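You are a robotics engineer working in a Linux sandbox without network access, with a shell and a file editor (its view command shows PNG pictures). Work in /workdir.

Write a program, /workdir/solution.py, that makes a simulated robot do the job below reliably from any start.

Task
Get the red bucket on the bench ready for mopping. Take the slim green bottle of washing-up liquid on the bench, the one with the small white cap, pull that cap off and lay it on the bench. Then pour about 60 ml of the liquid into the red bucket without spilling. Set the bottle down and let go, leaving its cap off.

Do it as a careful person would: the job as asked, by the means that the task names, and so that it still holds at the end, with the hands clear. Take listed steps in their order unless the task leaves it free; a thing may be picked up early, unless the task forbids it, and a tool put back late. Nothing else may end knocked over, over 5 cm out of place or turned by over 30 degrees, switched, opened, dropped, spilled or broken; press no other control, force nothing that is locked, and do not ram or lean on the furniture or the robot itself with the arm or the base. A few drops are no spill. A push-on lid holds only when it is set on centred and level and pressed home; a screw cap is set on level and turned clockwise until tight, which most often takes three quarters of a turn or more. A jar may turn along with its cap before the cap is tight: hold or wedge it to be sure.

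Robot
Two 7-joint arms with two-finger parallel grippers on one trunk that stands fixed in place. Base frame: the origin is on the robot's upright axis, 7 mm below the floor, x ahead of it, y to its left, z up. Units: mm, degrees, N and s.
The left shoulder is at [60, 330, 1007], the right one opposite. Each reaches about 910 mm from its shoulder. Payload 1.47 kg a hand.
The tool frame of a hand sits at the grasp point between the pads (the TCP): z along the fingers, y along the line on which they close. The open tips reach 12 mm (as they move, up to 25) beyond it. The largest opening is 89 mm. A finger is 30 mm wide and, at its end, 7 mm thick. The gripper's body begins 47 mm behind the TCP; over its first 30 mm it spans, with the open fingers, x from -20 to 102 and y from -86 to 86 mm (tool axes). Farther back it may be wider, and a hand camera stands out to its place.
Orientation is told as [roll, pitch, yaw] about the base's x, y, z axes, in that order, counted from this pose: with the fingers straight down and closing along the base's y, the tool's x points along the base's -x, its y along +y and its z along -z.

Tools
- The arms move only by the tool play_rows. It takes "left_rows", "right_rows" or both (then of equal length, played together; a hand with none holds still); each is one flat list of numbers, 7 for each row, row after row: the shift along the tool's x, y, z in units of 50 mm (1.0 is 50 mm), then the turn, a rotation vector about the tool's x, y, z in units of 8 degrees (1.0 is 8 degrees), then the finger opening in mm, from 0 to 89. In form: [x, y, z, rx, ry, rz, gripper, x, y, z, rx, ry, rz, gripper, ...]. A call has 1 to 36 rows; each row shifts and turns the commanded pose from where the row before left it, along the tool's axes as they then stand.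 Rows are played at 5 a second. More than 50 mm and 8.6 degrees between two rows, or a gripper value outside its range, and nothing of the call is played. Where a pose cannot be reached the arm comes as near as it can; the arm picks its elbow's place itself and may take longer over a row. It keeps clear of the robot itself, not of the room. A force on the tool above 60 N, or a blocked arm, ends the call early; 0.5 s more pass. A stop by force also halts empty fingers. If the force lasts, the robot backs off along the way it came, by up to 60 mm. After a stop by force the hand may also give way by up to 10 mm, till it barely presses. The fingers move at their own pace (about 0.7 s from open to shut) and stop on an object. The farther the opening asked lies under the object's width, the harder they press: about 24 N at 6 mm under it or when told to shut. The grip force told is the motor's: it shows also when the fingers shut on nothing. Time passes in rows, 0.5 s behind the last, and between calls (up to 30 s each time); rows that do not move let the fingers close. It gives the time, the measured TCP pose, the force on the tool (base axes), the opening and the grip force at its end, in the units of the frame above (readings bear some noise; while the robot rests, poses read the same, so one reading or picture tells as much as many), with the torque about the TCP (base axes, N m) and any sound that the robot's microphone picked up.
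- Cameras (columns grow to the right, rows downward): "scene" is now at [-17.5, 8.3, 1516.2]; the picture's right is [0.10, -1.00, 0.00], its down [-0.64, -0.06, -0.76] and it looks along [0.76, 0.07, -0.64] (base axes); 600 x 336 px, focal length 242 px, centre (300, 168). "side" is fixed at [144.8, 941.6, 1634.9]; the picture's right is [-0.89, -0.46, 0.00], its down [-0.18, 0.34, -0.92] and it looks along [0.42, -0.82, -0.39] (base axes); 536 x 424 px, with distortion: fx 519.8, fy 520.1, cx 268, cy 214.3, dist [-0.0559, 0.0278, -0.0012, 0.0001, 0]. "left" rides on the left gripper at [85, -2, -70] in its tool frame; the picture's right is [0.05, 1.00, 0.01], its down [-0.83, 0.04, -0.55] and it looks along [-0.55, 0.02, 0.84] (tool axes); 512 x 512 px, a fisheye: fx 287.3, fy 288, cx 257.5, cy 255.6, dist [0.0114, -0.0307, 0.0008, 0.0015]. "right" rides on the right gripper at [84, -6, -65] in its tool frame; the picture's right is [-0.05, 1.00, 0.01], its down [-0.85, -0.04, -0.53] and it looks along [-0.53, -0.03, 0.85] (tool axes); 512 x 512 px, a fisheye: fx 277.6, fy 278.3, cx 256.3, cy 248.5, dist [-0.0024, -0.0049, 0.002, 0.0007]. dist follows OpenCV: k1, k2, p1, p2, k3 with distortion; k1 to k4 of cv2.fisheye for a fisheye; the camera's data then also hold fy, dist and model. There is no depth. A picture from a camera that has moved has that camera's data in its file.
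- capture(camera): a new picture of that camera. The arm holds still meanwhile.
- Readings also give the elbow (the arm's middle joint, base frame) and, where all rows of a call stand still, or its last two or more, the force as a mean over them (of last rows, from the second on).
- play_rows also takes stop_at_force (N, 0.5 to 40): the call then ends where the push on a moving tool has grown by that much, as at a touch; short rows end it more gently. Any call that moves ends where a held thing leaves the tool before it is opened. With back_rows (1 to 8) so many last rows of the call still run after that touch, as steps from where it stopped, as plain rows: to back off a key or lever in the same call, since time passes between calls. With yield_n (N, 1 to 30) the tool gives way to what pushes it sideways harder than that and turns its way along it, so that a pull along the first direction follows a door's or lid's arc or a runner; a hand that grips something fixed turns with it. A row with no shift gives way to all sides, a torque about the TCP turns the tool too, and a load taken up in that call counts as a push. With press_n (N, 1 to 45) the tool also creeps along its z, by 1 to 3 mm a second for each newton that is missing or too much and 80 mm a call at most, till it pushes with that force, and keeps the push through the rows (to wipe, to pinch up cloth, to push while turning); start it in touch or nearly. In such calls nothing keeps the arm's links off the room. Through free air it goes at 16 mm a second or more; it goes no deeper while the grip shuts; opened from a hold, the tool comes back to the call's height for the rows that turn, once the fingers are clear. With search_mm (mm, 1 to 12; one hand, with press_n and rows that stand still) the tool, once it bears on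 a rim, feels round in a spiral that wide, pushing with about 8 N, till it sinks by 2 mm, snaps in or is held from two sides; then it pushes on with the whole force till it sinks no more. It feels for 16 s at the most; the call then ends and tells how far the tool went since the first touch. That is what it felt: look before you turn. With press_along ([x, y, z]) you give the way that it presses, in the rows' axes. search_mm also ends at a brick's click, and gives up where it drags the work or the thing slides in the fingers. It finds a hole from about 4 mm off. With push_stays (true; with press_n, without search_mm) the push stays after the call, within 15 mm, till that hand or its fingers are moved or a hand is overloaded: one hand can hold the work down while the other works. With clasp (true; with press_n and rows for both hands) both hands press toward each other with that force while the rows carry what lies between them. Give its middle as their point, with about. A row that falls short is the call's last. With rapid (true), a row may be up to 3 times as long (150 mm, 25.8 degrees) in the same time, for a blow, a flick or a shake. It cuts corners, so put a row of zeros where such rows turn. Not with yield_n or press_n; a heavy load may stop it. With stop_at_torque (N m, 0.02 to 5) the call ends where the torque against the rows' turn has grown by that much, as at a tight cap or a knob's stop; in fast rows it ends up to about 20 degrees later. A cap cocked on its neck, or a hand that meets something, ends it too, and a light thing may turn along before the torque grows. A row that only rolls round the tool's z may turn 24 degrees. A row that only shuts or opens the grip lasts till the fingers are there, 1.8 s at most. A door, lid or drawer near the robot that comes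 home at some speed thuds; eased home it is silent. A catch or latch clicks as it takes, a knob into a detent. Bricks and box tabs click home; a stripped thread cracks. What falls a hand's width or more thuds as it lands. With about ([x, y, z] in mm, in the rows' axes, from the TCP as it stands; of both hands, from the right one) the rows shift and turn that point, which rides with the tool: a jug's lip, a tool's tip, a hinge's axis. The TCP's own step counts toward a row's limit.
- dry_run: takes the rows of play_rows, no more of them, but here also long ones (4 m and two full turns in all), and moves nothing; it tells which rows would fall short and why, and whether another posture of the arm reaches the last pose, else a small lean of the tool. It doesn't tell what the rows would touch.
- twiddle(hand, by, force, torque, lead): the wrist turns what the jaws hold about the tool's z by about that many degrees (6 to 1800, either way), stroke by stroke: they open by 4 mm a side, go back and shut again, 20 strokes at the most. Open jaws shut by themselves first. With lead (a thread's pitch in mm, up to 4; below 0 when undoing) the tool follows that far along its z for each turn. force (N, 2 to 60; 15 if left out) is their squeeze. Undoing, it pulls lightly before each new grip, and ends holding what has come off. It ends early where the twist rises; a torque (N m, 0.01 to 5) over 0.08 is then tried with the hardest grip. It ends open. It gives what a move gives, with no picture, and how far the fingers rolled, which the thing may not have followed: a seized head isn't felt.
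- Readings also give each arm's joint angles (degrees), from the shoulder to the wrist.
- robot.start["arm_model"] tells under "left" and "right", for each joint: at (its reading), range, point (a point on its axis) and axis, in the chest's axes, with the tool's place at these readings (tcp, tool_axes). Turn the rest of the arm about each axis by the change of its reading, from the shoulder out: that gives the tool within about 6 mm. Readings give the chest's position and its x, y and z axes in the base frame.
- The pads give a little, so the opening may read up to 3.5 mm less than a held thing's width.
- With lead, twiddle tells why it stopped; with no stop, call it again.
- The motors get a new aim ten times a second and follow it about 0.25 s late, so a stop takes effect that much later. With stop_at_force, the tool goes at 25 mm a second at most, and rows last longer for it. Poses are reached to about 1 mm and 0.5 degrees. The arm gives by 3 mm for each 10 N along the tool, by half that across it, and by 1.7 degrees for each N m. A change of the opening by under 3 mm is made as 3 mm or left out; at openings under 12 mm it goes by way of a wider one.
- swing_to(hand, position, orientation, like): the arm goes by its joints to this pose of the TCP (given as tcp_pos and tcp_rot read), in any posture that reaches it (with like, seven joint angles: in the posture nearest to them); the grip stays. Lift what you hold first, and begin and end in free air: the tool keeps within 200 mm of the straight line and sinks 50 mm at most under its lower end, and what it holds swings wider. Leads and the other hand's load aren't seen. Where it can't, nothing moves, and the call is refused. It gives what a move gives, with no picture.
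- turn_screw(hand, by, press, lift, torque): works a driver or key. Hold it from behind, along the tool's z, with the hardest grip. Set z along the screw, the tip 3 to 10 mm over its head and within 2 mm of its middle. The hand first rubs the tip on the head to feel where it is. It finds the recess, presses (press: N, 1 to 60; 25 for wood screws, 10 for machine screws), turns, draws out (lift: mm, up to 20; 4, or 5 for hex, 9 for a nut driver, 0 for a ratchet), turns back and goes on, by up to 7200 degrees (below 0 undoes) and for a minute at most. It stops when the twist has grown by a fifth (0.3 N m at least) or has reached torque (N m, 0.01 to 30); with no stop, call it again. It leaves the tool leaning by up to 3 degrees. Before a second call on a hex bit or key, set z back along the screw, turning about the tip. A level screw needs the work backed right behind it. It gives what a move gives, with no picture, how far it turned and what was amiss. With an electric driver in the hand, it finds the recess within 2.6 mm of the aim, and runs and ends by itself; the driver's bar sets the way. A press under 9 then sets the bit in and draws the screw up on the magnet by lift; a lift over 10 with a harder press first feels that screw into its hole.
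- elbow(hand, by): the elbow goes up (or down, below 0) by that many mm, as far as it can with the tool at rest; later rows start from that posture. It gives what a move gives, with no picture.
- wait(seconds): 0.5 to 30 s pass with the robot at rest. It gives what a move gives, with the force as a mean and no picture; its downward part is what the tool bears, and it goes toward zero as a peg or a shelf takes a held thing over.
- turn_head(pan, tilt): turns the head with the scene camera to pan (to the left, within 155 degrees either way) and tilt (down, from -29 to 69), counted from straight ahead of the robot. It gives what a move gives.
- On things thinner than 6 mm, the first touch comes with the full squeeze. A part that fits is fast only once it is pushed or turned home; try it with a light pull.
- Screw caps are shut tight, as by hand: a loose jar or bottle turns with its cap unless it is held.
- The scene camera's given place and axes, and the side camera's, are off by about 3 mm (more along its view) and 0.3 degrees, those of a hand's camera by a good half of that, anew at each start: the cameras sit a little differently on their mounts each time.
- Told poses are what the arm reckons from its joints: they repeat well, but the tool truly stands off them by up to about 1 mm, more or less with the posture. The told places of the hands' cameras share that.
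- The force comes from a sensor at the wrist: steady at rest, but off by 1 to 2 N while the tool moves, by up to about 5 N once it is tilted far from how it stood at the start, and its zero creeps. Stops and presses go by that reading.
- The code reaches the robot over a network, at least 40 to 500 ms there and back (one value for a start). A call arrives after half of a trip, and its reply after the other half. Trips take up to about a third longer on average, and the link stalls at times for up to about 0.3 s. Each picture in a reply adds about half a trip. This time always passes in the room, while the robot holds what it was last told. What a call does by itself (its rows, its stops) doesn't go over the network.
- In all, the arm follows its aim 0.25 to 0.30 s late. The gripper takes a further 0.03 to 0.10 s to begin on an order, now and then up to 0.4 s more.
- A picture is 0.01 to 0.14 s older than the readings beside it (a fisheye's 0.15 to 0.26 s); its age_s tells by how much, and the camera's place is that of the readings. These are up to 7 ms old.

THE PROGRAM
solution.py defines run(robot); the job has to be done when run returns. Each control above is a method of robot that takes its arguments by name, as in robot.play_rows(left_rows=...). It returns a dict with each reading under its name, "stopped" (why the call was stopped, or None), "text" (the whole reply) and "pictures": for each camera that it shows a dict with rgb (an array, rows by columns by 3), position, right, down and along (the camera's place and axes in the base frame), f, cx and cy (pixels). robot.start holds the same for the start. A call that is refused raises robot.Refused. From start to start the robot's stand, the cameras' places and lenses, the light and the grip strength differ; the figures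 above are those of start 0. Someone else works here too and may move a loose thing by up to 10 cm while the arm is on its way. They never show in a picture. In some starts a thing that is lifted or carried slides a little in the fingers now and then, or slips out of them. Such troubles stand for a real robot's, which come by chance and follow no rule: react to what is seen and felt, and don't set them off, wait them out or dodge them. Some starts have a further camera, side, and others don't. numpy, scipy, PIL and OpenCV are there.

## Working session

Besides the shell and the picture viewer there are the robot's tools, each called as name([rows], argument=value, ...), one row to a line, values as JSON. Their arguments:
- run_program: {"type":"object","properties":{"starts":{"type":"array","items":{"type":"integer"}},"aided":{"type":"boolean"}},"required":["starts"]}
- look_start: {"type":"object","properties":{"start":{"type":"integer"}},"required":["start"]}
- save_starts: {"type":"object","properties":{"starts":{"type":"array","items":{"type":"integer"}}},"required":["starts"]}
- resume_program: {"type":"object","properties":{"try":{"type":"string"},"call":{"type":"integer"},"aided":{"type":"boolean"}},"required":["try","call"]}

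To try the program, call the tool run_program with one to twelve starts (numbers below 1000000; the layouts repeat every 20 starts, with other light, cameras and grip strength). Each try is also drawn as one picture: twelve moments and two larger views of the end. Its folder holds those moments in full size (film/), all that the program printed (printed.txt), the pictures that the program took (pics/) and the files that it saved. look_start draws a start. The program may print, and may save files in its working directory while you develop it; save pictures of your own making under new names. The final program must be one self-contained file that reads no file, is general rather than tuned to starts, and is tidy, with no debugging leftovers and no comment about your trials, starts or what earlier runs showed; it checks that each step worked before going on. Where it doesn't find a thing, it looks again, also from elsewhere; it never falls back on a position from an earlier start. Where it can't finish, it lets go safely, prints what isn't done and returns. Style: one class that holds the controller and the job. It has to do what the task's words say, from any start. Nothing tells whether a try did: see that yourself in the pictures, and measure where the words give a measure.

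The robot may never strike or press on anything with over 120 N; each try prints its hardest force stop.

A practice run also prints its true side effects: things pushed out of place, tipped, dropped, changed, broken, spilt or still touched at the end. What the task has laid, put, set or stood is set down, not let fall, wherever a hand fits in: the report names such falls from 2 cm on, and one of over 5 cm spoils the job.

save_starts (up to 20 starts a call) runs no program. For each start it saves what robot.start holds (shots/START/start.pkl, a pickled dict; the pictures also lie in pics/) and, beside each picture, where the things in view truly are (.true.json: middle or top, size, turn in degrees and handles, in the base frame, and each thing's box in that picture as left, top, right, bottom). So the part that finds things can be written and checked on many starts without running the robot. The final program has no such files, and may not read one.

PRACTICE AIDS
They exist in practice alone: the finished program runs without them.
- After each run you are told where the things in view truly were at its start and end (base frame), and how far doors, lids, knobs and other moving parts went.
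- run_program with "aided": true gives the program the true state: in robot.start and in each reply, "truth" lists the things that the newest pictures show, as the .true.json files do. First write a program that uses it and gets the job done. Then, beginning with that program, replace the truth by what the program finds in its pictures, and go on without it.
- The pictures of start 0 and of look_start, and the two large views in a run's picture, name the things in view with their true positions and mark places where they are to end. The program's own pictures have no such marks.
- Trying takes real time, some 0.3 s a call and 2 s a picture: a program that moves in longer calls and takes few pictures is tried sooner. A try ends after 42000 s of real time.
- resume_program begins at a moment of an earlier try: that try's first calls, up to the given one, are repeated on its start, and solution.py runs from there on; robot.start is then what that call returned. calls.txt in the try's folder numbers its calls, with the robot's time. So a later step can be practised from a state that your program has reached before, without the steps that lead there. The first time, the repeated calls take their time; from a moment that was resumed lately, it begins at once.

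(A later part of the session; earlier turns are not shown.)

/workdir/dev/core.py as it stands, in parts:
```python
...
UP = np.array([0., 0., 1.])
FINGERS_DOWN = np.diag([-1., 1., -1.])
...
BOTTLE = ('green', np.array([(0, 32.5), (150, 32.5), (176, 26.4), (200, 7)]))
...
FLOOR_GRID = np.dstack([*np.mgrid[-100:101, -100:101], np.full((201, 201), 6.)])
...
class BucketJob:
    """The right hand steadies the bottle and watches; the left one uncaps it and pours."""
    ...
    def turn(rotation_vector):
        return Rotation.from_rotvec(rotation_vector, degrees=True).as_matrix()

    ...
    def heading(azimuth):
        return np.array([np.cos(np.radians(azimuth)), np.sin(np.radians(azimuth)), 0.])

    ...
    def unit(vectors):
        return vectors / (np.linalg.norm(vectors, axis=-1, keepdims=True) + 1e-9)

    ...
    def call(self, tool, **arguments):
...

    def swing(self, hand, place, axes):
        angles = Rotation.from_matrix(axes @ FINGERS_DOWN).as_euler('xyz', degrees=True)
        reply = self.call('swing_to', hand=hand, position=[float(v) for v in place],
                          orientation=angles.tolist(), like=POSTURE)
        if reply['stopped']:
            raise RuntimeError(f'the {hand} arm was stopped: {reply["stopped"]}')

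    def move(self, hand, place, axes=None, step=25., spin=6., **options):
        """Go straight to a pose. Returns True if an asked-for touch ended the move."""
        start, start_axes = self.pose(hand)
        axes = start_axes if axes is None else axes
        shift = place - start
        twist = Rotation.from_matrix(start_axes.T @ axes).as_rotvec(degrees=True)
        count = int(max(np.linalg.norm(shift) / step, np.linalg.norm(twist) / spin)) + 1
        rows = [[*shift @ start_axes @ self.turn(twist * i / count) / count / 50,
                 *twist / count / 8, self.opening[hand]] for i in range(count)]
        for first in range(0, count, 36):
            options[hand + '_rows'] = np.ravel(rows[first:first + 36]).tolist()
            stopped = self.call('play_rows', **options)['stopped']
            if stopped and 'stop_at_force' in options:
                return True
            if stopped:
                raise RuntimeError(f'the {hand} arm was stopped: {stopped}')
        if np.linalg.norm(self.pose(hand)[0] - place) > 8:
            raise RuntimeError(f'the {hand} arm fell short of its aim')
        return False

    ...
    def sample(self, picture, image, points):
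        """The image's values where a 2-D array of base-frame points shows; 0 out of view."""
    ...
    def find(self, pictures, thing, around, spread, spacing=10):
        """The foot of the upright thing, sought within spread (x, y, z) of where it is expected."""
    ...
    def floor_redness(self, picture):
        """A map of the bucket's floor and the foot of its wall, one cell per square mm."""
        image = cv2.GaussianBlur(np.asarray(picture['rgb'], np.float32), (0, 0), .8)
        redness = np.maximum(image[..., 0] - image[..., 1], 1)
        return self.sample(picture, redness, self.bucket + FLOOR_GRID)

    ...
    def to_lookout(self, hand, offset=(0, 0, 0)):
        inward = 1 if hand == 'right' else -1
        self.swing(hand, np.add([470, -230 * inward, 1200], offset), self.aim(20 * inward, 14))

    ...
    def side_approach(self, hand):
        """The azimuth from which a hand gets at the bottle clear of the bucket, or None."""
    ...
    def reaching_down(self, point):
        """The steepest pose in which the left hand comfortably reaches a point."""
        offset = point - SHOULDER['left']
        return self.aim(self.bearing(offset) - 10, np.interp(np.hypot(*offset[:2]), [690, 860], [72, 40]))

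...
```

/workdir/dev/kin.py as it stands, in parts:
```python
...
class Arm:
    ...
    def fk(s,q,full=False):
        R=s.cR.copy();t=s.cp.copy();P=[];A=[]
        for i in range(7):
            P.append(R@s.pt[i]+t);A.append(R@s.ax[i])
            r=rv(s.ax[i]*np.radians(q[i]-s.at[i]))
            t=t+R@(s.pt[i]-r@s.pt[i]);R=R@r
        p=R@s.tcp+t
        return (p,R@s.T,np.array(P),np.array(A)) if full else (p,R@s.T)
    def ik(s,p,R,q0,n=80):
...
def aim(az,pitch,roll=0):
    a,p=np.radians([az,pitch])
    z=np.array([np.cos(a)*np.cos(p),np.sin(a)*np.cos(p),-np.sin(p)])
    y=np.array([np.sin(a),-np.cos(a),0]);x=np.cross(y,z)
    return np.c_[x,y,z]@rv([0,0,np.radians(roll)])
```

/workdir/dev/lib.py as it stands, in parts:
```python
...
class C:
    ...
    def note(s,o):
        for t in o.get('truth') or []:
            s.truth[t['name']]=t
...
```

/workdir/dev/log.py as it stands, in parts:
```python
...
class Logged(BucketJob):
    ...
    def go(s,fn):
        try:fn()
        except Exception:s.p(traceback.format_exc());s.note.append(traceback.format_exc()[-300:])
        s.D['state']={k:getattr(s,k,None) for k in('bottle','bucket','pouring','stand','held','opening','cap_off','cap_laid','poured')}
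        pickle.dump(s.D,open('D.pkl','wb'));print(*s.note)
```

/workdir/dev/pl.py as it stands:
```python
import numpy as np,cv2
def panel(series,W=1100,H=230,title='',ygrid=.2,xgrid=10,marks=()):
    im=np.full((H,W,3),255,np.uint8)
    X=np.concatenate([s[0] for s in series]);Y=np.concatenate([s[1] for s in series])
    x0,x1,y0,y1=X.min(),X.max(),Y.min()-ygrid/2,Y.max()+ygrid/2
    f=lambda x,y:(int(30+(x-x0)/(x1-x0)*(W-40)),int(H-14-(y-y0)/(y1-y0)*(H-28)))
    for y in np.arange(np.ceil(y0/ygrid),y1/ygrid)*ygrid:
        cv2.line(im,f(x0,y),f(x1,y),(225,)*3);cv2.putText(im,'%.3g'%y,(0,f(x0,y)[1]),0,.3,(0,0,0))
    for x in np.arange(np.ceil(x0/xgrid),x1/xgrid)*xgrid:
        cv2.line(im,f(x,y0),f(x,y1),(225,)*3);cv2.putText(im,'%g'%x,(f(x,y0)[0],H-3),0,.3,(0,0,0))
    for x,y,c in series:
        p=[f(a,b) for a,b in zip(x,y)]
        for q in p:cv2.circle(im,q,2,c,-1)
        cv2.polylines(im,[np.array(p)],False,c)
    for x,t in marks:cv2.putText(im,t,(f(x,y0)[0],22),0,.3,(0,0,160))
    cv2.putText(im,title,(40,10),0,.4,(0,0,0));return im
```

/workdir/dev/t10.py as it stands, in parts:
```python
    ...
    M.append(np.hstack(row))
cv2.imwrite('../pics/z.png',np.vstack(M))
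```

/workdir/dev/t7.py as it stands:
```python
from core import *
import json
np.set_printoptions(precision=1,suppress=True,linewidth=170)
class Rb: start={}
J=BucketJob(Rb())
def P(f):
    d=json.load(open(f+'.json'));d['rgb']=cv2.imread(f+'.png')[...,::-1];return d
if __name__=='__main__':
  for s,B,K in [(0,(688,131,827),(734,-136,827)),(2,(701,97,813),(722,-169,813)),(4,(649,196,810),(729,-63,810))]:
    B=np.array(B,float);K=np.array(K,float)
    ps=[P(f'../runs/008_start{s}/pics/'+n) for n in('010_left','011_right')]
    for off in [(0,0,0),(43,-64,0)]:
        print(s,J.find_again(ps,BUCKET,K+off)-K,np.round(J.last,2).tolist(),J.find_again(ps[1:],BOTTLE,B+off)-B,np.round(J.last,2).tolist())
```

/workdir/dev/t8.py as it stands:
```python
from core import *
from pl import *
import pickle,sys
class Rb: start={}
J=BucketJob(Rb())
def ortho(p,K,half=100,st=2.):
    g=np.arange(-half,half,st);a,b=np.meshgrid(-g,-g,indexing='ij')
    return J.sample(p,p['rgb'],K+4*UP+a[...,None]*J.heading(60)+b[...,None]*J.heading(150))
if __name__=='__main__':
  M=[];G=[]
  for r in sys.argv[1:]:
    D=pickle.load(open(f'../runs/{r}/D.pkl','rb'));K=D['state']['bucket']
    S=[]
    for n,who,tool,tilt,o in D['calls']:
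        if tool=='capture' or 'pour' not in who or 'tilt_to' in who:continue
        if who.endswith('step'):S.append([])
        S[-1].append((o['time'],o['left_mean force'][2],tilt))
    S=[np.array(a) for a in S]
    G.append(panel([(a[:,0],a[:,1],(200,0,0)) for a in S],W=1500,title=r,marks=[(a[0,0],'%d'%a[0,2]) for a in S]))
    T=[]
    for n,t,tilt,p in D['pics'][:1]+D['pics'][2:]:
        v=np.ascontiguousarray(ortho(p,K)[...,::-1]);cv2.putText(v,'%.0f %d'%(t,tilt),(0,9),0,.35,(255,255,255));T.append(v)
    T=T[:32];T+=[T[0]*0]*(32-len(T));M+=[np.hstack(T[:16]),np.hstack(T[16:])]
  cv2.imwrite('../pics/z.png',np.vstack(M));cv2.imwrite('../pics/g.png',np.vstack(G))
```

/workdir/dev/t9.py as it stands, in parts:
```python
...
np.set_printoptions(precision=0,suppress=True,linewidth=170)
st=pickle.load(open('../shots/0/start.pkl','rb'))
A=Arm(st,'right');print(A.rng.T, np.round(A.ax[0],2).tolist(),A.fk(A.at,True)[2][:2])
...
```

View /workdir/pics/z.png

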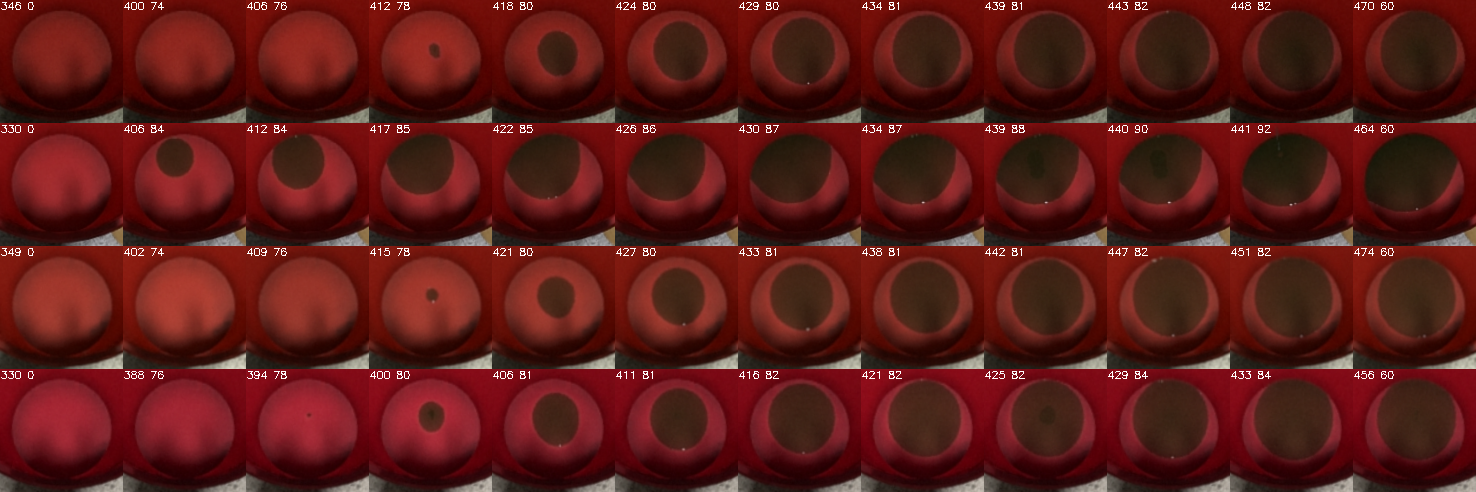

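```bash
cd /workdir/dev; grep -E "dip|tilt_to|set_bottle|lift" ../runs/010_start3/log.txt | tail -22 | cut -c1-190; tail -n 185 ../runs/010_start3/calls.txt | head -14 | cut -c1-260; sed -n 7,9p ../runs/010_start13/log.txt | cut -c1-160;  python3 - <<'EOF'
from t8 import *
np.set_printoptions(precision=2,suppress=True,linewidth=250)
for s in [0,3,12,13]:
    D=pickle.load(open(f'../runs/010_start{s}/D.pkl','rb'))
    W=[]
    for F in D['weigh']:
        w=(F[0:-1:2,2]+F[2::2,2])/2-F[1::2,2];W.append(w[abs(w-np.median(w))<.6].mean())
    print(s,(W[0]-W[1])/.00981)
    if s==3:print(D['weigh'][0][19:24])
EOF
```

```text
67 375.8 pour/pour/dip l [ 785.8  107.7 1200.1] [ 3.9 -1.1 -1.6] 64.0 [ 175  -59  -98   66   40  -60 -170]  
69 381.8 pour/pour/dip l [ 786.   108.1 1199.8] [ 4.1 -1.3 -1.5] 64.0 [ 175  -58  -99   66   40  -60 -170]  
71 387.7 pour/pour/dip l [ 786.1  108.1 1200. ] [ 3.7 -1.4 -1.5] 64.0 [ 175  -58 -100   67   40  -60 -172]  
73 393.7 pour/pour/dip l [ 785.7  107.6 1200.1] [ 4.1 -1.6 -1.5] 64.0 [ 175  -57 -101   68   40  -60 -172]  
75 399.6 pour/pour/dip l [ 785.9  108.  1200.2] [ 3.6 -1.1 -1.7] 64.0 [ 175  -58 -101   68   39  -60 -174]  
77 405.6 pour/pour/dip l [ 785.6  107.9 1200.4] [ 4.  -1.3 -1.2] 64.0 [ 175  -57 -102   68   39  -60 -174]  
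79 411.5 pour/pour/dip l [ 785.3  107.7 1200.2] [ 4.  -0.9 -1. ] 64.0 [ 175  -56 -103   69   39  -60 -174]  
81 416.9 pour/pour/dip l [ 786.1  107.8 1200.5] [ 3.8 -1.  -1. ] 64.0 [ 175  -57 -103   68   38  -60 -174]  
83 421.6 pour/pour/dip l [ 785.9  107.6 1200.6] [ 3.6 -1.1 -0.8] 64.0 [ 175  -56 -103   68   39  -60 -175]  
85 426.0 pour/pour/dip l [ 785.9  108.  1200.5] [ 4.1 -1.  -1.1] 64.0 [ 176  -56 -104   68   39  -60 -175]  
87 430.4 pour/pour/dip l [ 786.1  108.4 1200.3] [ 3.9 -1.  -0.7] 64.0 [ 176  -56 -104   68   39  -60 -176]  
89 434.5 pour/pour/dip l [ 785.6  107.8 1200.4] [ 4.1 -1.2 -1.2] 64.0 [ 176  -56 -104   69   39  -60 -175]  
91 438.7 pour/pour/dip l [ 785.1  108.4 1200.3] [ 3.9 -1.3 -1. ] 64.0 [ 175  -56 -105   70   38  -60 -175]  
93 439.8 pour/pour/dip l [ 784.2  108.1 1200.2] [ 3.7 -1.6 -0.9] 64.0 [ 175  -53 -111   73   37  -58 -176]  
95 441.0 pour/pour/dip l [ 783.5  110.1 1199.7] [ 4.2 -1.3 -0.5] 64.0 [ 175  -50 -116   76   37  -57 -176]  
97 443.7 pour/tilt_to/move l [ 785.4  106.3 1199.5] [ 3.9 -1.9 -0.5] 64.0 [ 175  -60  -95   65   41  -60 -164]  
100 468.2 set_bottle_down/set_bottle_down/tilt_to/move l [ 785.7  105.1 1200.9] [ 3.2 -1.6 -0.7] 64.0 [ 172  -66  -75   61   49  -58 -129]  
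101 470.9 let_go/set_bottle_down/set_bottle_down/move l [ 671.6  212.5 1200.9] [ 2.5 -2.  -1.6] 64.0 [ 136  -76  -54  107   56  -66 -128]  
102 474.5 let_go/set_bottle_down/set_bottle_down/move l [672.8 212.1 966.5] [ 3.  -1.8 -1.4] 64.0 [ 126  -99  -81  131   20  -61 -112]  
103 478.0 set_bottle_down/set_bottle_down/feel_down/move l [673.3 212.2 944.2] [ 3.2 -2.   2. ] 64.0 [ 125  -98  -86  132   16  -60 -108] stopped in row 15 (left hand): the force on the tool
104 479.2 let_go/set_bottle_down/set_bottle_down/set_fingers l [673.3 212.2 944.2] [ 3.  -1.7  1.7] 88.3 [ 125  -98  -86  132   16  -60 -108]  
105 721.9 let_go/set_bottle_down/weigh/set_fingers l [672.9 212.3 944.5] [ 2.7 -1.6  1.2] 88.8 [ 125  -98  -86  132   16  -60 -107]  
247 426.1 s capture
248 430.4 s play_rows
249 430.4 s capture
250 434.5 s play_rows
251 434.6 s capture
252 438.7 s play_rows
253 438.7 s capture
254 439.8 s play_rows
255 439.9 s capture
256 441.0 s play_rows
257 441.0 s capture
258 443.7 s play_rows
259 464.3 s wait
260 464.4 s capture
   found red [ 697.9 -217.3  814.3] [634.74, 0.91]
   found green [687.3  46.7 814.3] [178.52, 0.67]
7 11.1 uncap/move l [ 506.9  276.1 1184.6] [ 1.9 -2.7  4.5] 88.7 [ 43 -49 -34 156   6  -7 -32]  
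0 57.27573904179401
3 79.92396065790555
[[ 2.79 -1.59 -1.94  0.16  0.34  0.07 65.2 ]
 [ 2.48 -1.56  1.77  0.16  0.34  0.07 74.  ]
 [ 2.65 -1.86  4.16  0.3   0.28  0.08 65.5 ]
 [ 2.62 -1.62  1.69  0.17  0.37  0.06 74.  ]
 [ 2.73 -1.53 -1.79  0.16  0.33  0.09 65.5 ]]
12 51.35066258919463
13 56.153566751478806
```

```bash
cd /workdir/dev; for s in 3 12 13 0; do echo == $s; grep -E "face_bottle/(swing|move)|lift_bottle/.*move|tilt_to" ../runs/010_start$s/log.txt | sed -E 's/^([0-9]+) [0-9.]+ ([^ ]+) (.) (\[[^]]*\]) \[[^]]*\] [0-9.]+/\1 \2 \3 \4/' | head -11| cut -c1-150; done; python3 - <<'EOF'
from t7 import *
import pickle,glob
# left wall: ortho view of the floor from the start pictures
M=[]
for s in [13,8,3]:
    p=P(f'../runs/0{10 if s!=8 else "06"}_start{s}/pics/000_left')
    a,b=np.meshgrid(np.arange(1200,-600,-5.),np.arange(1400,-600,-5.),indexing='ij')
    v=J.sample(p,p['rgb'],np.dstack([a,b,0*a+7]));v=np.ascontiguousarray(np.clip(v*1.6,0,255).astype(np.uint8)[...,::-1])
    for y in range(0,1400,200):cv2.putText(v,'|%d'%y,(int((1400-y)/5),240),0,.3,(0,255,255))
    M.append(v)
cv2.imwrite('../pics/z.png',np.hstack(M))
EOF
```

```text
== 3
8 uncap/face_bottle/swing r [ 531.4  144.8 1150.2] [ 30  24  41  99  66 -51 -65]  
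12 uncap/face_bottle/move r [581.8 168.  975.4] [ 32  49  35  97  40 -60 -46]  
37 face_bottle/swing l [ 528.4  268.1 1150.6] [ 54 -42 -38 157  22 -24 -44]  
41 face_bottle/move l [581.3 245.3 976. ] [ 112  -48 -102  154   -3  -58  -47]  
43 lift_bottle/grasp_bottle/move l [615.2 234.2 934.2] [ 123  -57 -112  146   -6  -60  -51]  
44 lift_bottle/grasp_bottle/move l [672.1 212.9 906.4] [ 134  -64 -117  132   -6  -57  -54]  
47 lift_bottle/move l [672.3 213.9 936.2] [ 131  -60 -113  134   -3  -55  -54]  
48 lift_bottle/move l [ 672.1  213.5 1201.1] [ 97 -22 -74 125  23 -20 -42]  
50 hold_over_bucket/tilt_to/move l [ 785.3  105.3 1199.1] [ 175  -38 -125   70   77  -34 -102]  
52 pour/pour/tilt_to/move l [ 785.4  105.9 1200.1] [ 175  -60  -92   62   45  -60 -158]  
97 pour/tilt_to/move l [ 785.4  106.3 1199.5] [ 175  -60  -95   65   41  -60 -164]  
== 12
8 uncap/face_bottle/swing r [ 553.9  100.  1140.6] [ 19  33  57  97  64 -65 -70]  
12 uncap/face_bottle/move r [608.2 115.3 966.3] [ 24  54  44  94  42 -69 -53]  
37 face_bottle/swing l [ 561.   197.7 1141.2] [ 25 -17 -16 151 -18 -32   8]  
41 face_bottle/move l [612.9 174.5 966.6] [ 24  24 -14 143 -10 -65   8]  
43 lift_bottle/grasp_bottle/move l [648.  161.3 926.3] [ 24  35 -12 134  -8 -67   9]  
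44 lift_bottle/grasp_bottle/move l [704.7 140.7 895.5] [ 22  45 -11 118  -7 -62  10]  
47 lift_bottle/move l [704.4 140.8 925.7] [ 22  40 -11 120  -9 -59  10]  
48 lift_bottle/move l [ 703.8  143.1 1192.1] [ 14   7  -5 115 -30 -22  26]  
50 hold_over_bucket/tilt_to/move l [ 782.2   32.5 1192. ] [ 40  29 -23  88   1 -12  11]  
52 pour/pour/tilt_to/move l [ 781.9   32.7 1190.6] [ 67  45 -66  88  -9 -14 -11]  
87 pour/tilt_to/move l [ 781.6   33.6 1191.6] [ 67  44 -66  88  -8 -14 -14]  
== 13
8 uncap/face_bottle/swing r [ 533.4    5.6 1144.1] [-48 -45  70 136 -24 -20  63]  
12 uncap/face_bottle/move r [590.1  23.3 969.9] [-76 -69  99 132  -5 -38  73]  
40 face_bottle/swing l [ 537.2  101.4 1145.2] [ 16 -15  16 148  21 -32 -11]  
44 face_bottle/move l [573.8  84.4 969.9] [ 17  22  15 144  13 -65  -9]  
46 face_bottle/move l [592.3  82.2 970. ] [ 16  24  15 140  12 -63  -9]  
48 lift_bottle/grasp_bottle/move l [624.8  70.3 929.5] [ 19  35  11 132  10 -65  -9]  
49 lift_bottle/grasp_bottle/move l [681.3  50.1 899.1] [ 20  46  10 116   8 -61 -10]  
52 lift_bottle/move l [681.1  50.5 929.3] [ 20  40   9 118  10 -57  -9]  
53 lift_bottle/move l [ 681.2   49.7 1195.4] [ 32   9   0 111  35 -21 -31]  
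55 hold_over_bucket/tilt_to/move l [ 756.   -87.4 1194.1] [ 51  38 -23  72  45  -6 -30]  
57 pour/pour/tilt_to/move l [ 756.1  -89.9 1195.6] [ 68  49 -55  75  24  -9 -45]  
== 0
8 uncap/face_bottle/swing r [ 536.    87.6 1154.1] [ 35  19  32 102  73 -55 -63]  
12 uncap/face_bottle/move r [591.6 103.7 981. ] [ 36  43  25 103  49 -62 -40]  
37 face_bottle/swing l [ 540.6  186.  1154.9] [ 22 -23  -9 153 -11 -29   5]  
41 face_bottle/move l [591.  164.1 979.3] [ 22  18  -8 148  -6 -64   4]  
43 lift_bottle/grasp_bottle/move l [625.9 151.5 940.2] [ 21  30  -7 138  -6 -66   4]  
44 lift_bottle/grasp_bottle/move l [682.8 130.6 910. ] [ 21  41  -6 124  -5 -63   5]  
47 lift_bottle/move l [683.4 130.5 939.8] [ 21  35  -6 126  -5 -59   5]  
48 lift_bottle/move l [ 682.4  131.9 1204.4] [ 16   3  -3 119 -19 -20  17]  
50 hold_over_bucket/tilt_to/move l [ 783.    -1.7 1205.9] [ 41  31 -20  81   9  -8   2]  
52 pour/pour/tilt_to/move l [ 783.1   -0.7 1204.9] [ 65  45 -61  82  -7 -11 -16]  
87 pour/tilt_to/move l [ 782.    -1.3 1205.1] [ 65  44 -61  82  -6 -11 -16]  
```

View /workdir/pics/z.png

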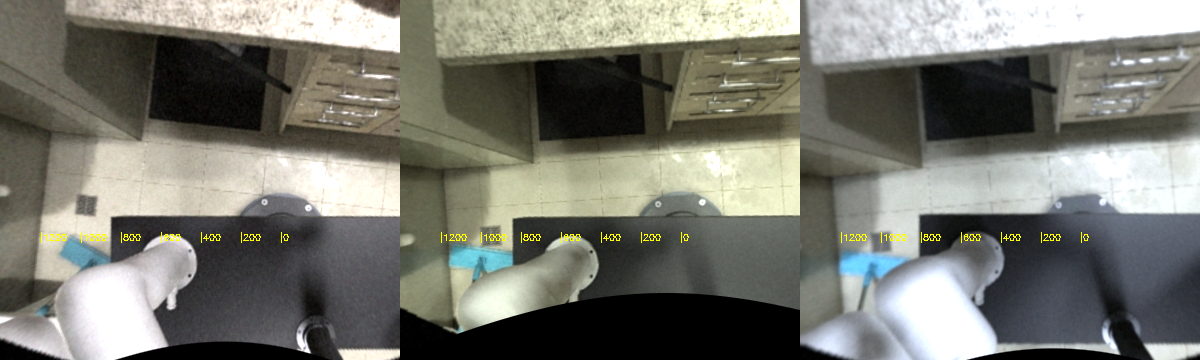

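```bash
cd /workdir/dev; python3 - <<'EOF'
from t8 import *
np.set_printoptions(precision=1,suppress=True,linewidth=250)
M=[]
for s in [0,3,12,13]:
    D=pickle.load(open(f'../runs/010_start{s}/D.pkl','rb'));st=D['state'];place,axes,h=st['pouring']
    p=D['pics'][0][3];foot=place+4*h-85*UP
    for sp in [(0,0,60),(20,20,60)]:
        try:print(s,J.find([p],BOTTLE,foot,sp)-foot,np.round(J.last,2).tolist())
        except RuntimeError as e:print(s,e)
    M.append(np.vstack([p['rgb'][:300,:400],D['pics'][1][3]['rgb'][:300,:400],D['pics'][-3][3]['rgb'][:440,:400]]))
cv2.imwrite('../pics/z.png',cv2.resize(np.hstack(M)[...,::-1],None,fx=.8,fy=.8,interpolation=cv2.INTER_AREA))
from kin import *
st=pickle.load(open('../shots/0/start.pkl','rb'))
for hand,sg in [('left',1),('right',-1)]:
  A=Arm(st,hand)
  for nm,p,R in ([('look',[470,230,1200],aim(-20,14)),('look2',[495,443,1190],aim(-25,14)),('hover',[528,268,1150],aim(-20,12)),('hover',[560,80,1150],aim(-20,12)),('pre',[581,245,976],aim(-20,12)),('grasp',[672,213,906],aim(-20,12))] if sg>0 else [('look',[470,-230,1200],aim(20,14)),('hover',[531,145,1150],aim(25,12)),('hover',[533,5,1150],aim(15,12)),('pre',[590,23,970],aim(15,12))]):
    q,e=A.ik(np.array(p,float),R,[sg*80,50,-sg*80,140,0,-30,0],300);print(hand,nm,q,round(e),A.fk(q,True)[2][3])
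EOF
```

```text
0 no upright bottle in view
0 [8.1 3.4 2.8] [280.06, 0.6]
3 [  0.    0.  -25.1] [276.49, 0.7]
3 [ -2.9  -3.2 -22.9] [285.59, 0.75]
12 [0.  0.  0.4] [259.35, 0.48]
12 [5.7 6.4 0.5] [281.01, 0.51]
13 [ 0.   0.  -0.2] [252.06, 0.62]
13 [ 1.5  2.6 -0.2] [280.75, 0.64]
left look [ 153.8   37.8 -172.   143.8  -87.4  -39.9   81.3] 0 [ -60.9  262.2 1270.4]
left look2 [ 103.6    5.2 -154.2  121.1  -94.6  -72.2   66.4] 0 [  87.   344.3 1303.1]
left hover [ 137.1   22.7 -158.   147.7  -63.5  -49.7   52.6] 0 [  23.3  269.  1296. ]
left hover [ 150.9   18.5 -127.5  143.3   -2.5  -29.7   16.8] 0 [  25.4  263.1 1294.9]
left pre [ 49.   28.8 -55.6 148.8 -26.7 -75.3  27.7] 0 [ 202.4  232.5 1249.5]
left grasp [ 37.1  48.1 -39.8 126.7 -16.9 -72.9  31.6] 0 [ 275.5  209.  1172.8]
right look [-154.4   49.1  170.   159.6    7.3   -7.   -14.8] 0 [-104.8 -419.2 1238.2]
right hover [ 20.3  29.4  55.8  98.2  62.9 -56.4 -69.7] 0 [ 204.  -230.4 1247.9]
right hover [-65.8  -6.  120.  124.6  67.1 -40.5 -45. ] 0 [  78.5 -259.5 1295.7]
right pre [  7.4  45.3  50.4 118.9  35.6 -73.3 -43.7] 0 [ 284.8 -259.8 1189.4]
```

View /workdir/pics/z.png

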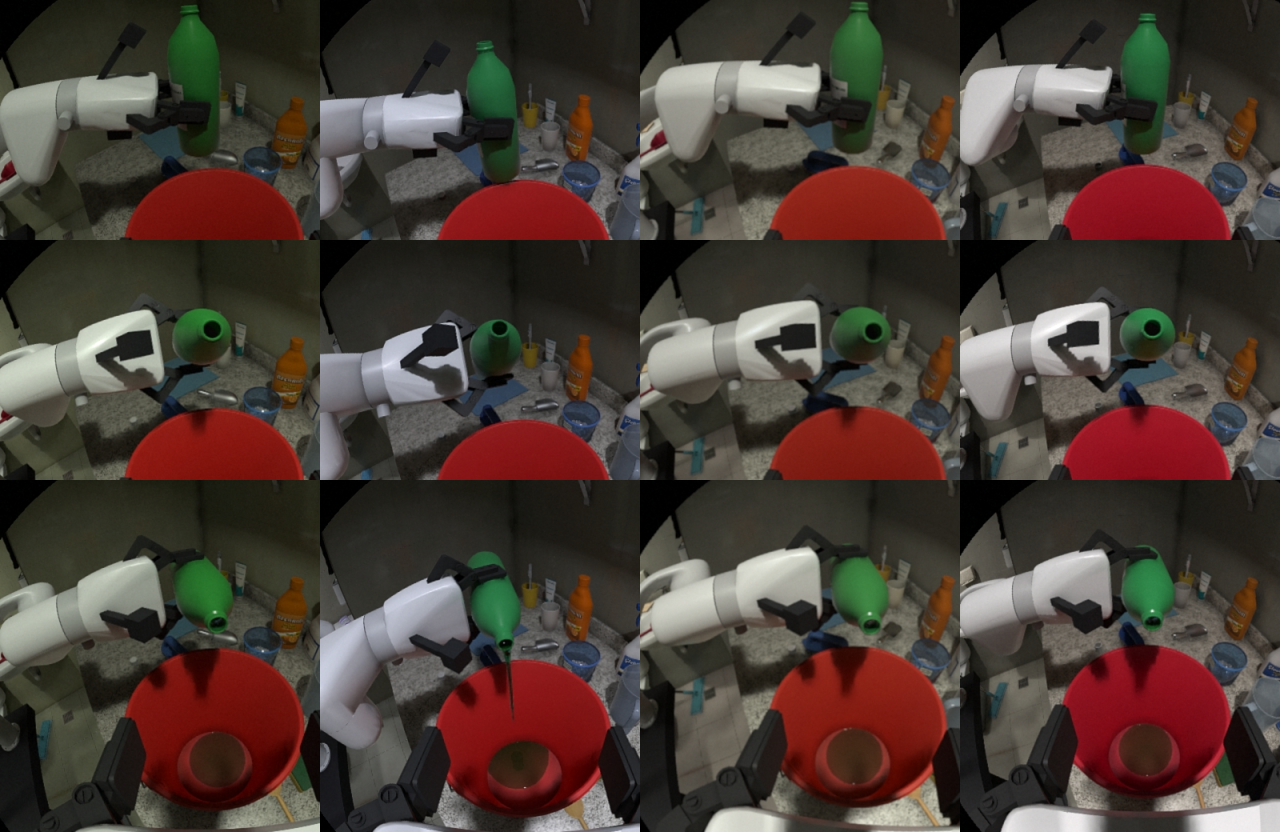

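```bash
cd /workdir/dev; python3 - <<'EOF'
from kin import *
from scipy.optimize import least_squares
np.set_printoptions(precision=0,suppress=True,linewidth=250)
st=pickle.load(open('../shots/0/start.pkl','rb'))
for hand,sg in [('left',1),('right',-1)]:
  A=Arm(st,hand)
  for nm,p,R in ([('look',[470,230,1200],aim(-20,14)),('look2',[495,443,1190],aim(-25,14)),('hover',[528,268,1150],aim(-20,12)),('hover',[560,80,1150],aim(-20,12)),('pre',[581,245,976],aim(-20,12)),('grasp',[672,213,906],aim(-20,12))] if sg>0 else [('look',[470,-230,1200],aim(20,14)),('hover',[531,145,1150],aim(25,12)),('hover',[533,-20,1150],aim(15,12)),('pre',[590,23,970],aim(15,12)),('watch',[680,-230,1240],aim(60,20))]):
    def f(q):
        pp,RR,P,_=A.fk(q,True);w=P[5]-P[0];w/=np.linalg.norm(w);l=np.cross([0,0,1],w);l/=np.linalg.norm(l);u=np.cross(w,l);e=P[3]-P[0]
        return np.r_[p-pp,200*Rot.from_matrix(R@RR.T).as_rotvec(),np.degrees(np.arctan2(e@l,e@u))-sg*35]
    r=least_squares(f,[sg*80,50,-sg*80,140,0,-30,0]);print(hand,nm,r.x,round(r.cost),A.fk(r.x,True)[2][3])
EOF
cat > tail3.py <<'EOF'
class Dev(Logged):
    def run(s):
        global POSTURE
        def j(t,h):s.note.append('\n%s %s %s'%(t,np.round(s.now[h+'_joint angles']).astype(int),np.round(s.now[h+'_elbow']).astype(int)))
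        POSTURE=[-110,45,115,145,-60,-15,50];s.to_lookout('right');j('lookR','right')
        POSTURE=[110,45,-115,145,60,-15,-50];s.to_lookout('left');j('lookL','left')
        s.move('left',np.array([495,443,1190.]),s.aim(-25,14));j('look2','left')
        for p,a in [([531,145,1150],25),([533,-20,1150],15)]:
            POSTURE=[-25,40,85,110,55,-55,-55];s.swing('right',p,s.aim(a,12));j('hovR','right')
        s.move('right',np.array([680,-230,1250.]),s.aim(60,20));j('watch','right')
        s.move('left',np.array([690,200,1150.]),s.aim(-25,72));j('cap','left')
        s.move('left',np.array([670,370,1150.]),s.aim(-25,72));j('laid','left')
        for p in [[500,268,1150],[560,80,1150],[450,330,1150]]:
            POSTURE=[110,45,-115,145,60,-15,-50];s.swing('left',p,s.aim(-20,12));j('hovL','left')
            s.move('left',np.array(p)+[0,0,-130.]);j('pre','left')
            s.move('left',np.array(p)+[0,0,60.]);s.move('left',np.array([785,106,1230.]),s.turn(s.heading(-12)*45)@s.aim(-12,12));j('p45','left')
            s.move('left',np.array([785,106,1230.]),s.turn(s.heading(-12)*110)@s.aim(-12,12));j('p110','left')
            s.move('left',np.array([670,370,1200.]),s.aim(-25,12))
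def run(robot):
    d=Dev(robot);d.go(d.run)
EOF
cat core.py log.py tail3.py > ../solution.py
```

```text
left look [ 216.   50. -211.  150.  -79.    0.   55.] 0 [ -82.  466. 1230.]
left look2 [  42.  -31.  -74.  117. -125.  -43.   82.] 0 [  -7.  459. 1267.]
left hover [ 63. -46. -39. 155.  41. -27. -63.] 0 [   7.  509. 1239.]
left hover [127. -33. -69. 133.  53. -55. -67.] 0 [ 186.  418. 1262.]
left pre [-63.  37.  70. 154.  -9. -59. -33.] 0 [ 190.  479. 1229.]
left grasp [-34.  50.  46. 131. -12. -60. -31.] 0 [ 286.  439. 1167.]
right look [-144.   50.  149.  150.  -79.    0.   55.] 0 [ -82. -466. 1230.]
right hover [ 14.  36.  67.  97.  59. -62. -75.] 0 [ 231. -237. 1233.]
right hover [-27.  32.  97. 124.  59. -69. -68.] 0 [ 217. -351. 1259.]
right pre [  6.  46.  52. 119.  35. -74. -45.] 0 [ 289. -263. 1186.]
right watch [-73.  28.  86.  92.  38.  47. -76.] 0 [ 153. -451. 1263.]
```

run_program(starts=[3], aided=true)

```text
start 3: the program ran to its end; ended at 90 s after 26 calls; force stops 0; side effects: none; picture: runs/011_start3/film.png
truly, at the start (base frame, mm): washing-up liquid middle [675.0, 213.0, 930.0], turned -8.0 degrees; bucket middle [754.0, -33.0, 952.0], turned 15.0 degrees
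truly, at the end (base frame, mm): washing-up liquid middle [675.0, 213.0, 930.0], turned -8.0 degrees; bucket middle [754.0, -33.0, 952.0], turned 15.0 degrees; washing-up liquid cap middle [675.0, 213.0, 1033.0], turned -8.0 degrees; scrubbing brush middle [836.0, 310.0, 864.0], turned 90.0 degrees; red bucket bail middle [727.0, 65.0, 965.0], turned to -0.0 degrees (shut 0.0, open 264.0); wooden spoon middle [799.0, -257.0, 830.0], turned 84.0 degrees
truly, parts that move: red bucket bail turns from 0 (shut) to 264 (open) degrees: -0 at the start, -0 to -0 on the way, -0 at the end; spray bottle trigger turns from 0 (shut) to 20 (open) degrees: -0 at the start, -0 to -0 on the way, -0 at the end; top bench drawer slides from 0 (shut) to 475 (open) mm: 0 at the start, 0 to 0 on the way, 0 at the end

lookR [-151   48  153  153  -64   -4   43] [ -91 -442 1238] 
lookL [ 171   52 -158  149   92   18  -78] [-133  278 1228] 
look2 [ 125   33 -168  138   87   69 -101] [   1  227 1280] 
hovR [ 15  34  65  97  60 -61 -74] [ 225 -235 1236] 
hovR [-29  24  95 125  61 -63 -63] [ 187 -341 1276] 
watch [-71  24  81  90  44  51 -79] [ 149 -432 1272] 
cap [ 46  34 -62  61  39  85 -30] [ 221  231 1237] 
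laid [ 36  27 -64  69  38  85 -47] [ 214  278 1257] 
hovL [ 59 -51 -32 158  51 -27 -69] [ -18  516 1226] 
pre [ 86 -60 -73 170  18 -54 -66] [  93  580 1165] 
p45 [ 64  38 -56  82  63  -6 -77] [ 188  165 1219] 
p110 [  64   44  -59   89   32  -24 -102] [ 200  150 1198] 
hovL [104 -16 -58 137  48 -42 -48] [ 117  373 1296] 
pre [ 92  22 -65 148   4 -54  19] [ 104  198 1270] 
p45 [ 63  36 -54  85  52  -8 -67] [ 188  172 1225] 
p110 [ 66  46 -65  91  24 -23 -91] [ 197  143 1194] 
hovL [ 26 -60 -17 161  75   0 -90] [-139  445 1196] 
pre [ 62 -82 -59 177  42 -39 -94] [ -35  604 1073] 
p45 [ 63  36 -54  85  52  -8 -67] [ 187  172 1225] 
p110 [ 65  46 -65  91  24 -24 -91] [ 197  144 1195]
```

```bash
cd /workdir/dev; sed -i -E 's/POSTURE=\[[-0-9,]*\];//' tail3.py; sed -i 's/^POSTURE = .*/POSTURE = [-70, 45, 85, 135, 0, -35, 0]  # elbow up and out, well within the joints'"'"' ranges/' core.py; cat core.py log.py tail3.py > ../solution.py
```

```text
(no output)
```

run_program(starts=[3], aided=true)

```text
start 3: the program ran to its end; ended at 26 s after 7 calls; force stops 0; side effects: none; picture: runs/012_start3/film.png
truly, at the start (base frame, mm): washing-up liquid middle [675.0, 213.0, 930.0], turned -8.0 degrees; bucket middle [754.0, -33.0, 952.0], turned 15.0 degrees
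truly, at the end (base frame, mm): washing-up liquid middle [675.0, 213.0, 930.0], turned -8.0 degrees; bucket middle [754.0, -33.0, 952.0], turned 15.0 degrees; washing-up liquid cap middle [675.0, 213.0, 1033.0], turned -8.0 degrees; red bucket bail middle [727.0, 65.0, 965.0], turned to -0.0 degrees (shut 0.0, open 264.0); scrubbing brush middle [836.0, 310.0, 864.0], turned 90.0 degrees; open washing powder sachet middle [842.0, 167.0, 830.0]; wooden spoon middle [799.0, -257.0, 830.0], turned 84.0 degrees
truly, parts that move: red bucket bail turns from 0 (shut) to 264 (open) degrees: -0 at the start, -0 to -0 on the way, -0 at the end

lookR [ -8 -38  -4 144 -92 -30  81] [ -76 -315 1271] 
lookL [ -9 -37  -4 144 -92 -30  81] [ -75  312 1272] 
look2 [-15  -6 -33 121 -98 -67  67] [  68  362 1303] 
hovR [-61 -45  84 115 -40 -17  82] [   7 -127 1218] 
hovR [-29  24  95 125  61 -63 -63] [ 187 -341 1276] 
watch [-71  24  81  90  43  50 -78] [ 151 -434 1270]  544, in run
    s.move('left',np.array([690,200,1150.]),s.aim(-25,72));j('cap','left')
    ~~~~~~^^^^^^^^^^^^^^^^^^^^^^^^^^^^^^^^^^^^^^^^^^^^^^^^
  File "solution.py", line 107, in move
    raise RuntimeError(f'the {hand} arm fell short of its aim')
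RuntimeError: the left arm fell short of its aim
```

```bash
cd /workdir/dev; python3 - <<'EOF'
import re
s=open('core.py').read()
s=re.sub(r"POSTURE = .*\n","""POSTURE = {'left': (70, 35, -70, 120, 0, -20, 0),  # preferred joint angles, far from the limits
           'right': (-30, 35, 70, 120, 40, -20, -40),
           'folded': (15, -45, 0, 155, 0, -10, 0)}
""",s,1)
a=s.index("    def swing(");b=s.index("    def move(")
s=s[:a]+'''    def joints_for(self, hand, place, axes, posture):
        """The joint angles that give a pose and lie nearest to a posture."""
        model = {key: np.array(value) for key, value in self.robot.start['arm_model'][hand].items()}
        chest, chest_axes = self.now['chest position'], np.transpose(self.now['chest axes'])

        def error(angles):
            point, frame = model['tcp'], model['tool_axes'].T
            for joint in reversed(range(7)):
                turn = self.turn((angles[joint] - model['at'][joint]) * model['axis'][joint])
                point = model['point'][joint] + turn @ (point - model['point'][joint])
                frame = turn @ frame
            return np.r_[chest + chest_axes @ point - place, 150 * (chest_axes @ frame - axes).ravel(),
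                         (angles - posture) * [.1, .4, .1, .02, .1, .02, .1]]

        return least_squares(error, posture, bounds=(-170, 170), max_nfev=40).x.tolist()

    def swing(self, hand, place, axes, posture=None):
        angles = Rotation.from_matrix(axes @ FINGERS_DOWN).as_euler('xyz', degrees=True)
        reply = self.call('swing_to', hand=hand, position=[float(v) for v in place],
                          orientation=angles.tolist(),
                          like=self.joints_for(hand, place, axes, POSTURE[posture or hand]))
        if reply['stopped']:
            raise RuntimeError(f'the {hand} arm was stopped: {reply["stopped"]}')

'''+s[b:]
s=s.replace("self.aim(20 * inward, 14))","self.aim(20 * inward, 14), 'folded')")
open('core.py','w').write(s)
EOF
cat > t11.py <<'EOF'
from core import *
import kin,pickle,time
np.set_printoptions(precision=0,suppress=True,linewidth=250)
class Rb: start=pickle.load(open('../shots/0/start.pkl','rb'))
J=BucketJob(Rb());hd=J.heading
for B,K in [((675,213),(754,-33)),((740,20),(760,-232)),((575,213),(729,-63)),((660,300),(729,-63))]:
  B=np.array([*B,820.]);K=np.array([*K,820.]);J.bottle,J.bucket=B,K;al,ar=J.side_approach('left'),J.side_approach('right');print(B,al,ar)
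  ar=ar or 35
  for hand,seq in [('left',[('look',[470,230,1200],J.aim(-20,14),'folded'),('look2',B+[-180,230,370],J.aim(-25,14),'folded'),('cap',B+350*UP,J.reaching_down(B),None),('hover',B-100*hd(al)+320*UP,J.aim(al,12),None),('look',[470,230,1200],J.aim(-20,14),'folded')]),
                   ('right',[('look',[470,-230,1200],J.aim(20,14),'folded'),('hover',B-120*hd(ar)+320*UP,J.aim(ar,12),None),('watch',K+420*UP-112*hd(60),J.aim(60,20),None),('look',[470,-230,1200],J.aim(20,14),'folded')])]:
    A=kin.Arm(Rb.start,hand);q0=A.at
    for i,(nm,p,R,po) in enumerate(seq):
        t=time.time();q=np.array(J.joints_for(hand,np.array(p),R,POSTURE[po or hand]));t=time.time()-t
        P=np.array([A.fk(q0+(q-q0)*u)[0] for u in np.linspace(0,1,20)]);d=J.unit(P[-1]-P[0])
        if i:print(' ',hand,nm,q,'err %.0f dev %.0f sink %.0f t %.1f'%(np.linalg.norm(P[-1]-p),np.linalg.norm(np.cross(P-P[0],d),axis=1).max(),min(P[0,2],P[-1,2])-P[:,2].min(),t))
        q0=q
EOF
python3 t11.py
```

```text
[675. 213. 820.] -20 25
  left look2 [ 33. -57. -46. 144.  27.  19. -67.] err 0 dev 16 sink 0 t 0.0
  left cap [ 49.  31. -66.  62.  37.  86. -27.] err 0 dev 89 sink 0 t 0.0
  left hover [ 23. -12. -28. 145. -40. -36.  23.] err 2 dev 223 sink 17 t 0.0
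  left look [ 25. -49. -12. 160.  -3.  -7.  -7.] err 0 dev 22 sink 0 t 0.0
  right hover [ 21.  38.  57.  89.  59. -57. -76.] err 0 dev 115 sink 0 t 0.0
  right watch [-57.  34.  85.  91.  24.  34. -64.] err 0 dev 88 sink 0 t 0.0
  right look [ 25. -49. -12. 160.  -3.  -7.  -7.] err 0 dev 169 sink 123 t 0.0
[740.  20. 820.] -20 15
  left look2 [ 54. -37. -44. 147.  -6. -12. -20.] err 0 dev 10 sink 0 t 0.0
  left cap [ 30.  47. -25.  27.  27.  78. -16.] err 5 dev 149 sink 0 t 0.0
  left hover [ 95.  25. -83. 124. -23. -32.  43.] err 0 dev 43 sink 0 t 0.0
  left look [ 25. -49. -12. 160.  -3.  -7.  -7.] err 0 dev 106 sink 64 t 0.0
  right hover [-15.  34.  77. 110.  54. -59. -69.] err 0 dev 57 sink 0 t 0.0
  right watch [-66.  35.  73.  78.  33.  60. -77.] err 0 dev 107 sink 0 t 0.0
  right look [ 25. -49. -12. 160.  -3.  -7.  -7.] err 0 dev 166 sink 109 t 0.0
[575. 213. 820.] -20 15
  left look2 [ -8. -59. -28. 151.  51.  46. -82.] err 0 dev 57 sink 38 t 0.0
  left cap [ 60.  -3. -48.  91.   1.  74. -10.] err 2 dev 36 sink 5 t 0.0
  left hover [ -0. -32. -11. 161. -54. -36.  35.] err 3 dev 134 sink 0 t 0.0
  left look [ 25. -49. -12. 160.  -3.  -7.  -7.] err 0 dev 22 sink 0 t 0.0
  right hover [ 39.  41.  55.  83.  65. -79. -75.] err 0 dev 169 sink 0 t 0.0
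  right watch [-69.  34.  94.  97.  25.  35. -65.] err 0 dev 139 sink 0 t 0.0
  right look [ 25. -49. -12. 160.  -3.  -7.  -7.] err 0 dev 205 sink 165 t 0.0
[660. 300. 820.] -20 None
  left look2 [ 29. -53. -55. 134.  31.  33. -77.] err 0 dev 26 sink 0 t 0.0
  left cap [ 53.  30. -78.  71.  38.  85. -29.] err 0 dev 67 sink 0 t 0.0
  left hover [ 13.  -9. -37. 140. -68. -45.  41.] err 2 dev 271 sink 0 t 0.0
  left look [ 25. -49. -12. 160.  -3.  -7.  -7.] err 0 dev 48 sink 0 t 0.0
  right hover [ 30.  40.  49.  80.  60. -45. -79.] err 0 dev 123 sink 0 t 0.0
  right watch [-69.  34.  94.  97.  25.  35. -65.] err 0 dev 96 sink 0 t 0.0
  right look [ 25. -49. -12. 160.  -3.  -7.  -7.] err 0 dev 205 sink 165 t 0.0<stdin>:3: DeprecationWarning: 'count' is passed as positional argument
```

```bash
cd /workdir/dev; cat > t12.py <<'EOF'
from t8 import *
np.set_printoptions(precision=2,suppress=True,linewidth=250)
rad=np.linalg.norm(FLOOR_GRID[...,:2],axis=2)
def F(p,K):return J.sample(p,cv2.GaussianBlur(np.float32(p['rgb']),(0,0),.8),K+FLOOR_GRID)
M=[]
for r in sys.argv[1:]:
    D=pickle.load(open(f'../runs/{r}/D.pkl','rb'));K=J.bucket=D['state']['bucket'];P=[p[3] for p in D['pics']]
    dry=J.floor_redness(P[0]);F0=F(P[0],K);out=[]
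    for p in P[1:]:
        ra=J.floor_redness(p)/dry;g=np.median(ra[rad>95]);wet=(ra/g<.6)&(rad<92)
        if wet.sum()<300:F0=F(p,K)/g;continue
        od=-np.log((F(p,K)[...,0]+1)/g/(F0[...,0]+1));core=cv2.erode(np.uint8(wet),np.ones((9,9)))>0
        out.append('%.1f/%.2f'%(wet.sum()/1000,od[core].mean()))
    print(r,*out);M.append(cv2.applyColorMap(np.uint8(np.clip((od-.5)*200,0,255)),cv2.COLORMAP_TURBO))
cv2.imwrite('../pics/z.png',np.hstack(M))
EOF
python3 t12.py 010_start{0,3,12,13}
```

```text
010_start0 4.2/0.71 7.8/0.74 10.2/0.76 12.3/0.79 13.3/0.83 14.5/0.84 15.1/0.88 15.1/0.86
010_start3 0.6/0.66 3.6/0.84 7.1/0.87 9.9/0.92 11.7/0.95 12.5/1.00 13.7/1.01 14.2/1.05 14.2/1.07 14.2/1.07 15.2/1.24 17.8/1.23
010_start12 3.6/0.62 7.2/0.74 10.1/0.75 12.1/0.78 13.3/0.80 14.5/0.79 15.4/0.80 15.4/0.77
010_start13 1.8/0.80 6.0/0.80 8.7/0.83 11.4/0.80 13.6/0.77 13.5/0.79 14.7/0.83 15.9/0.82 15.9/0.81
```

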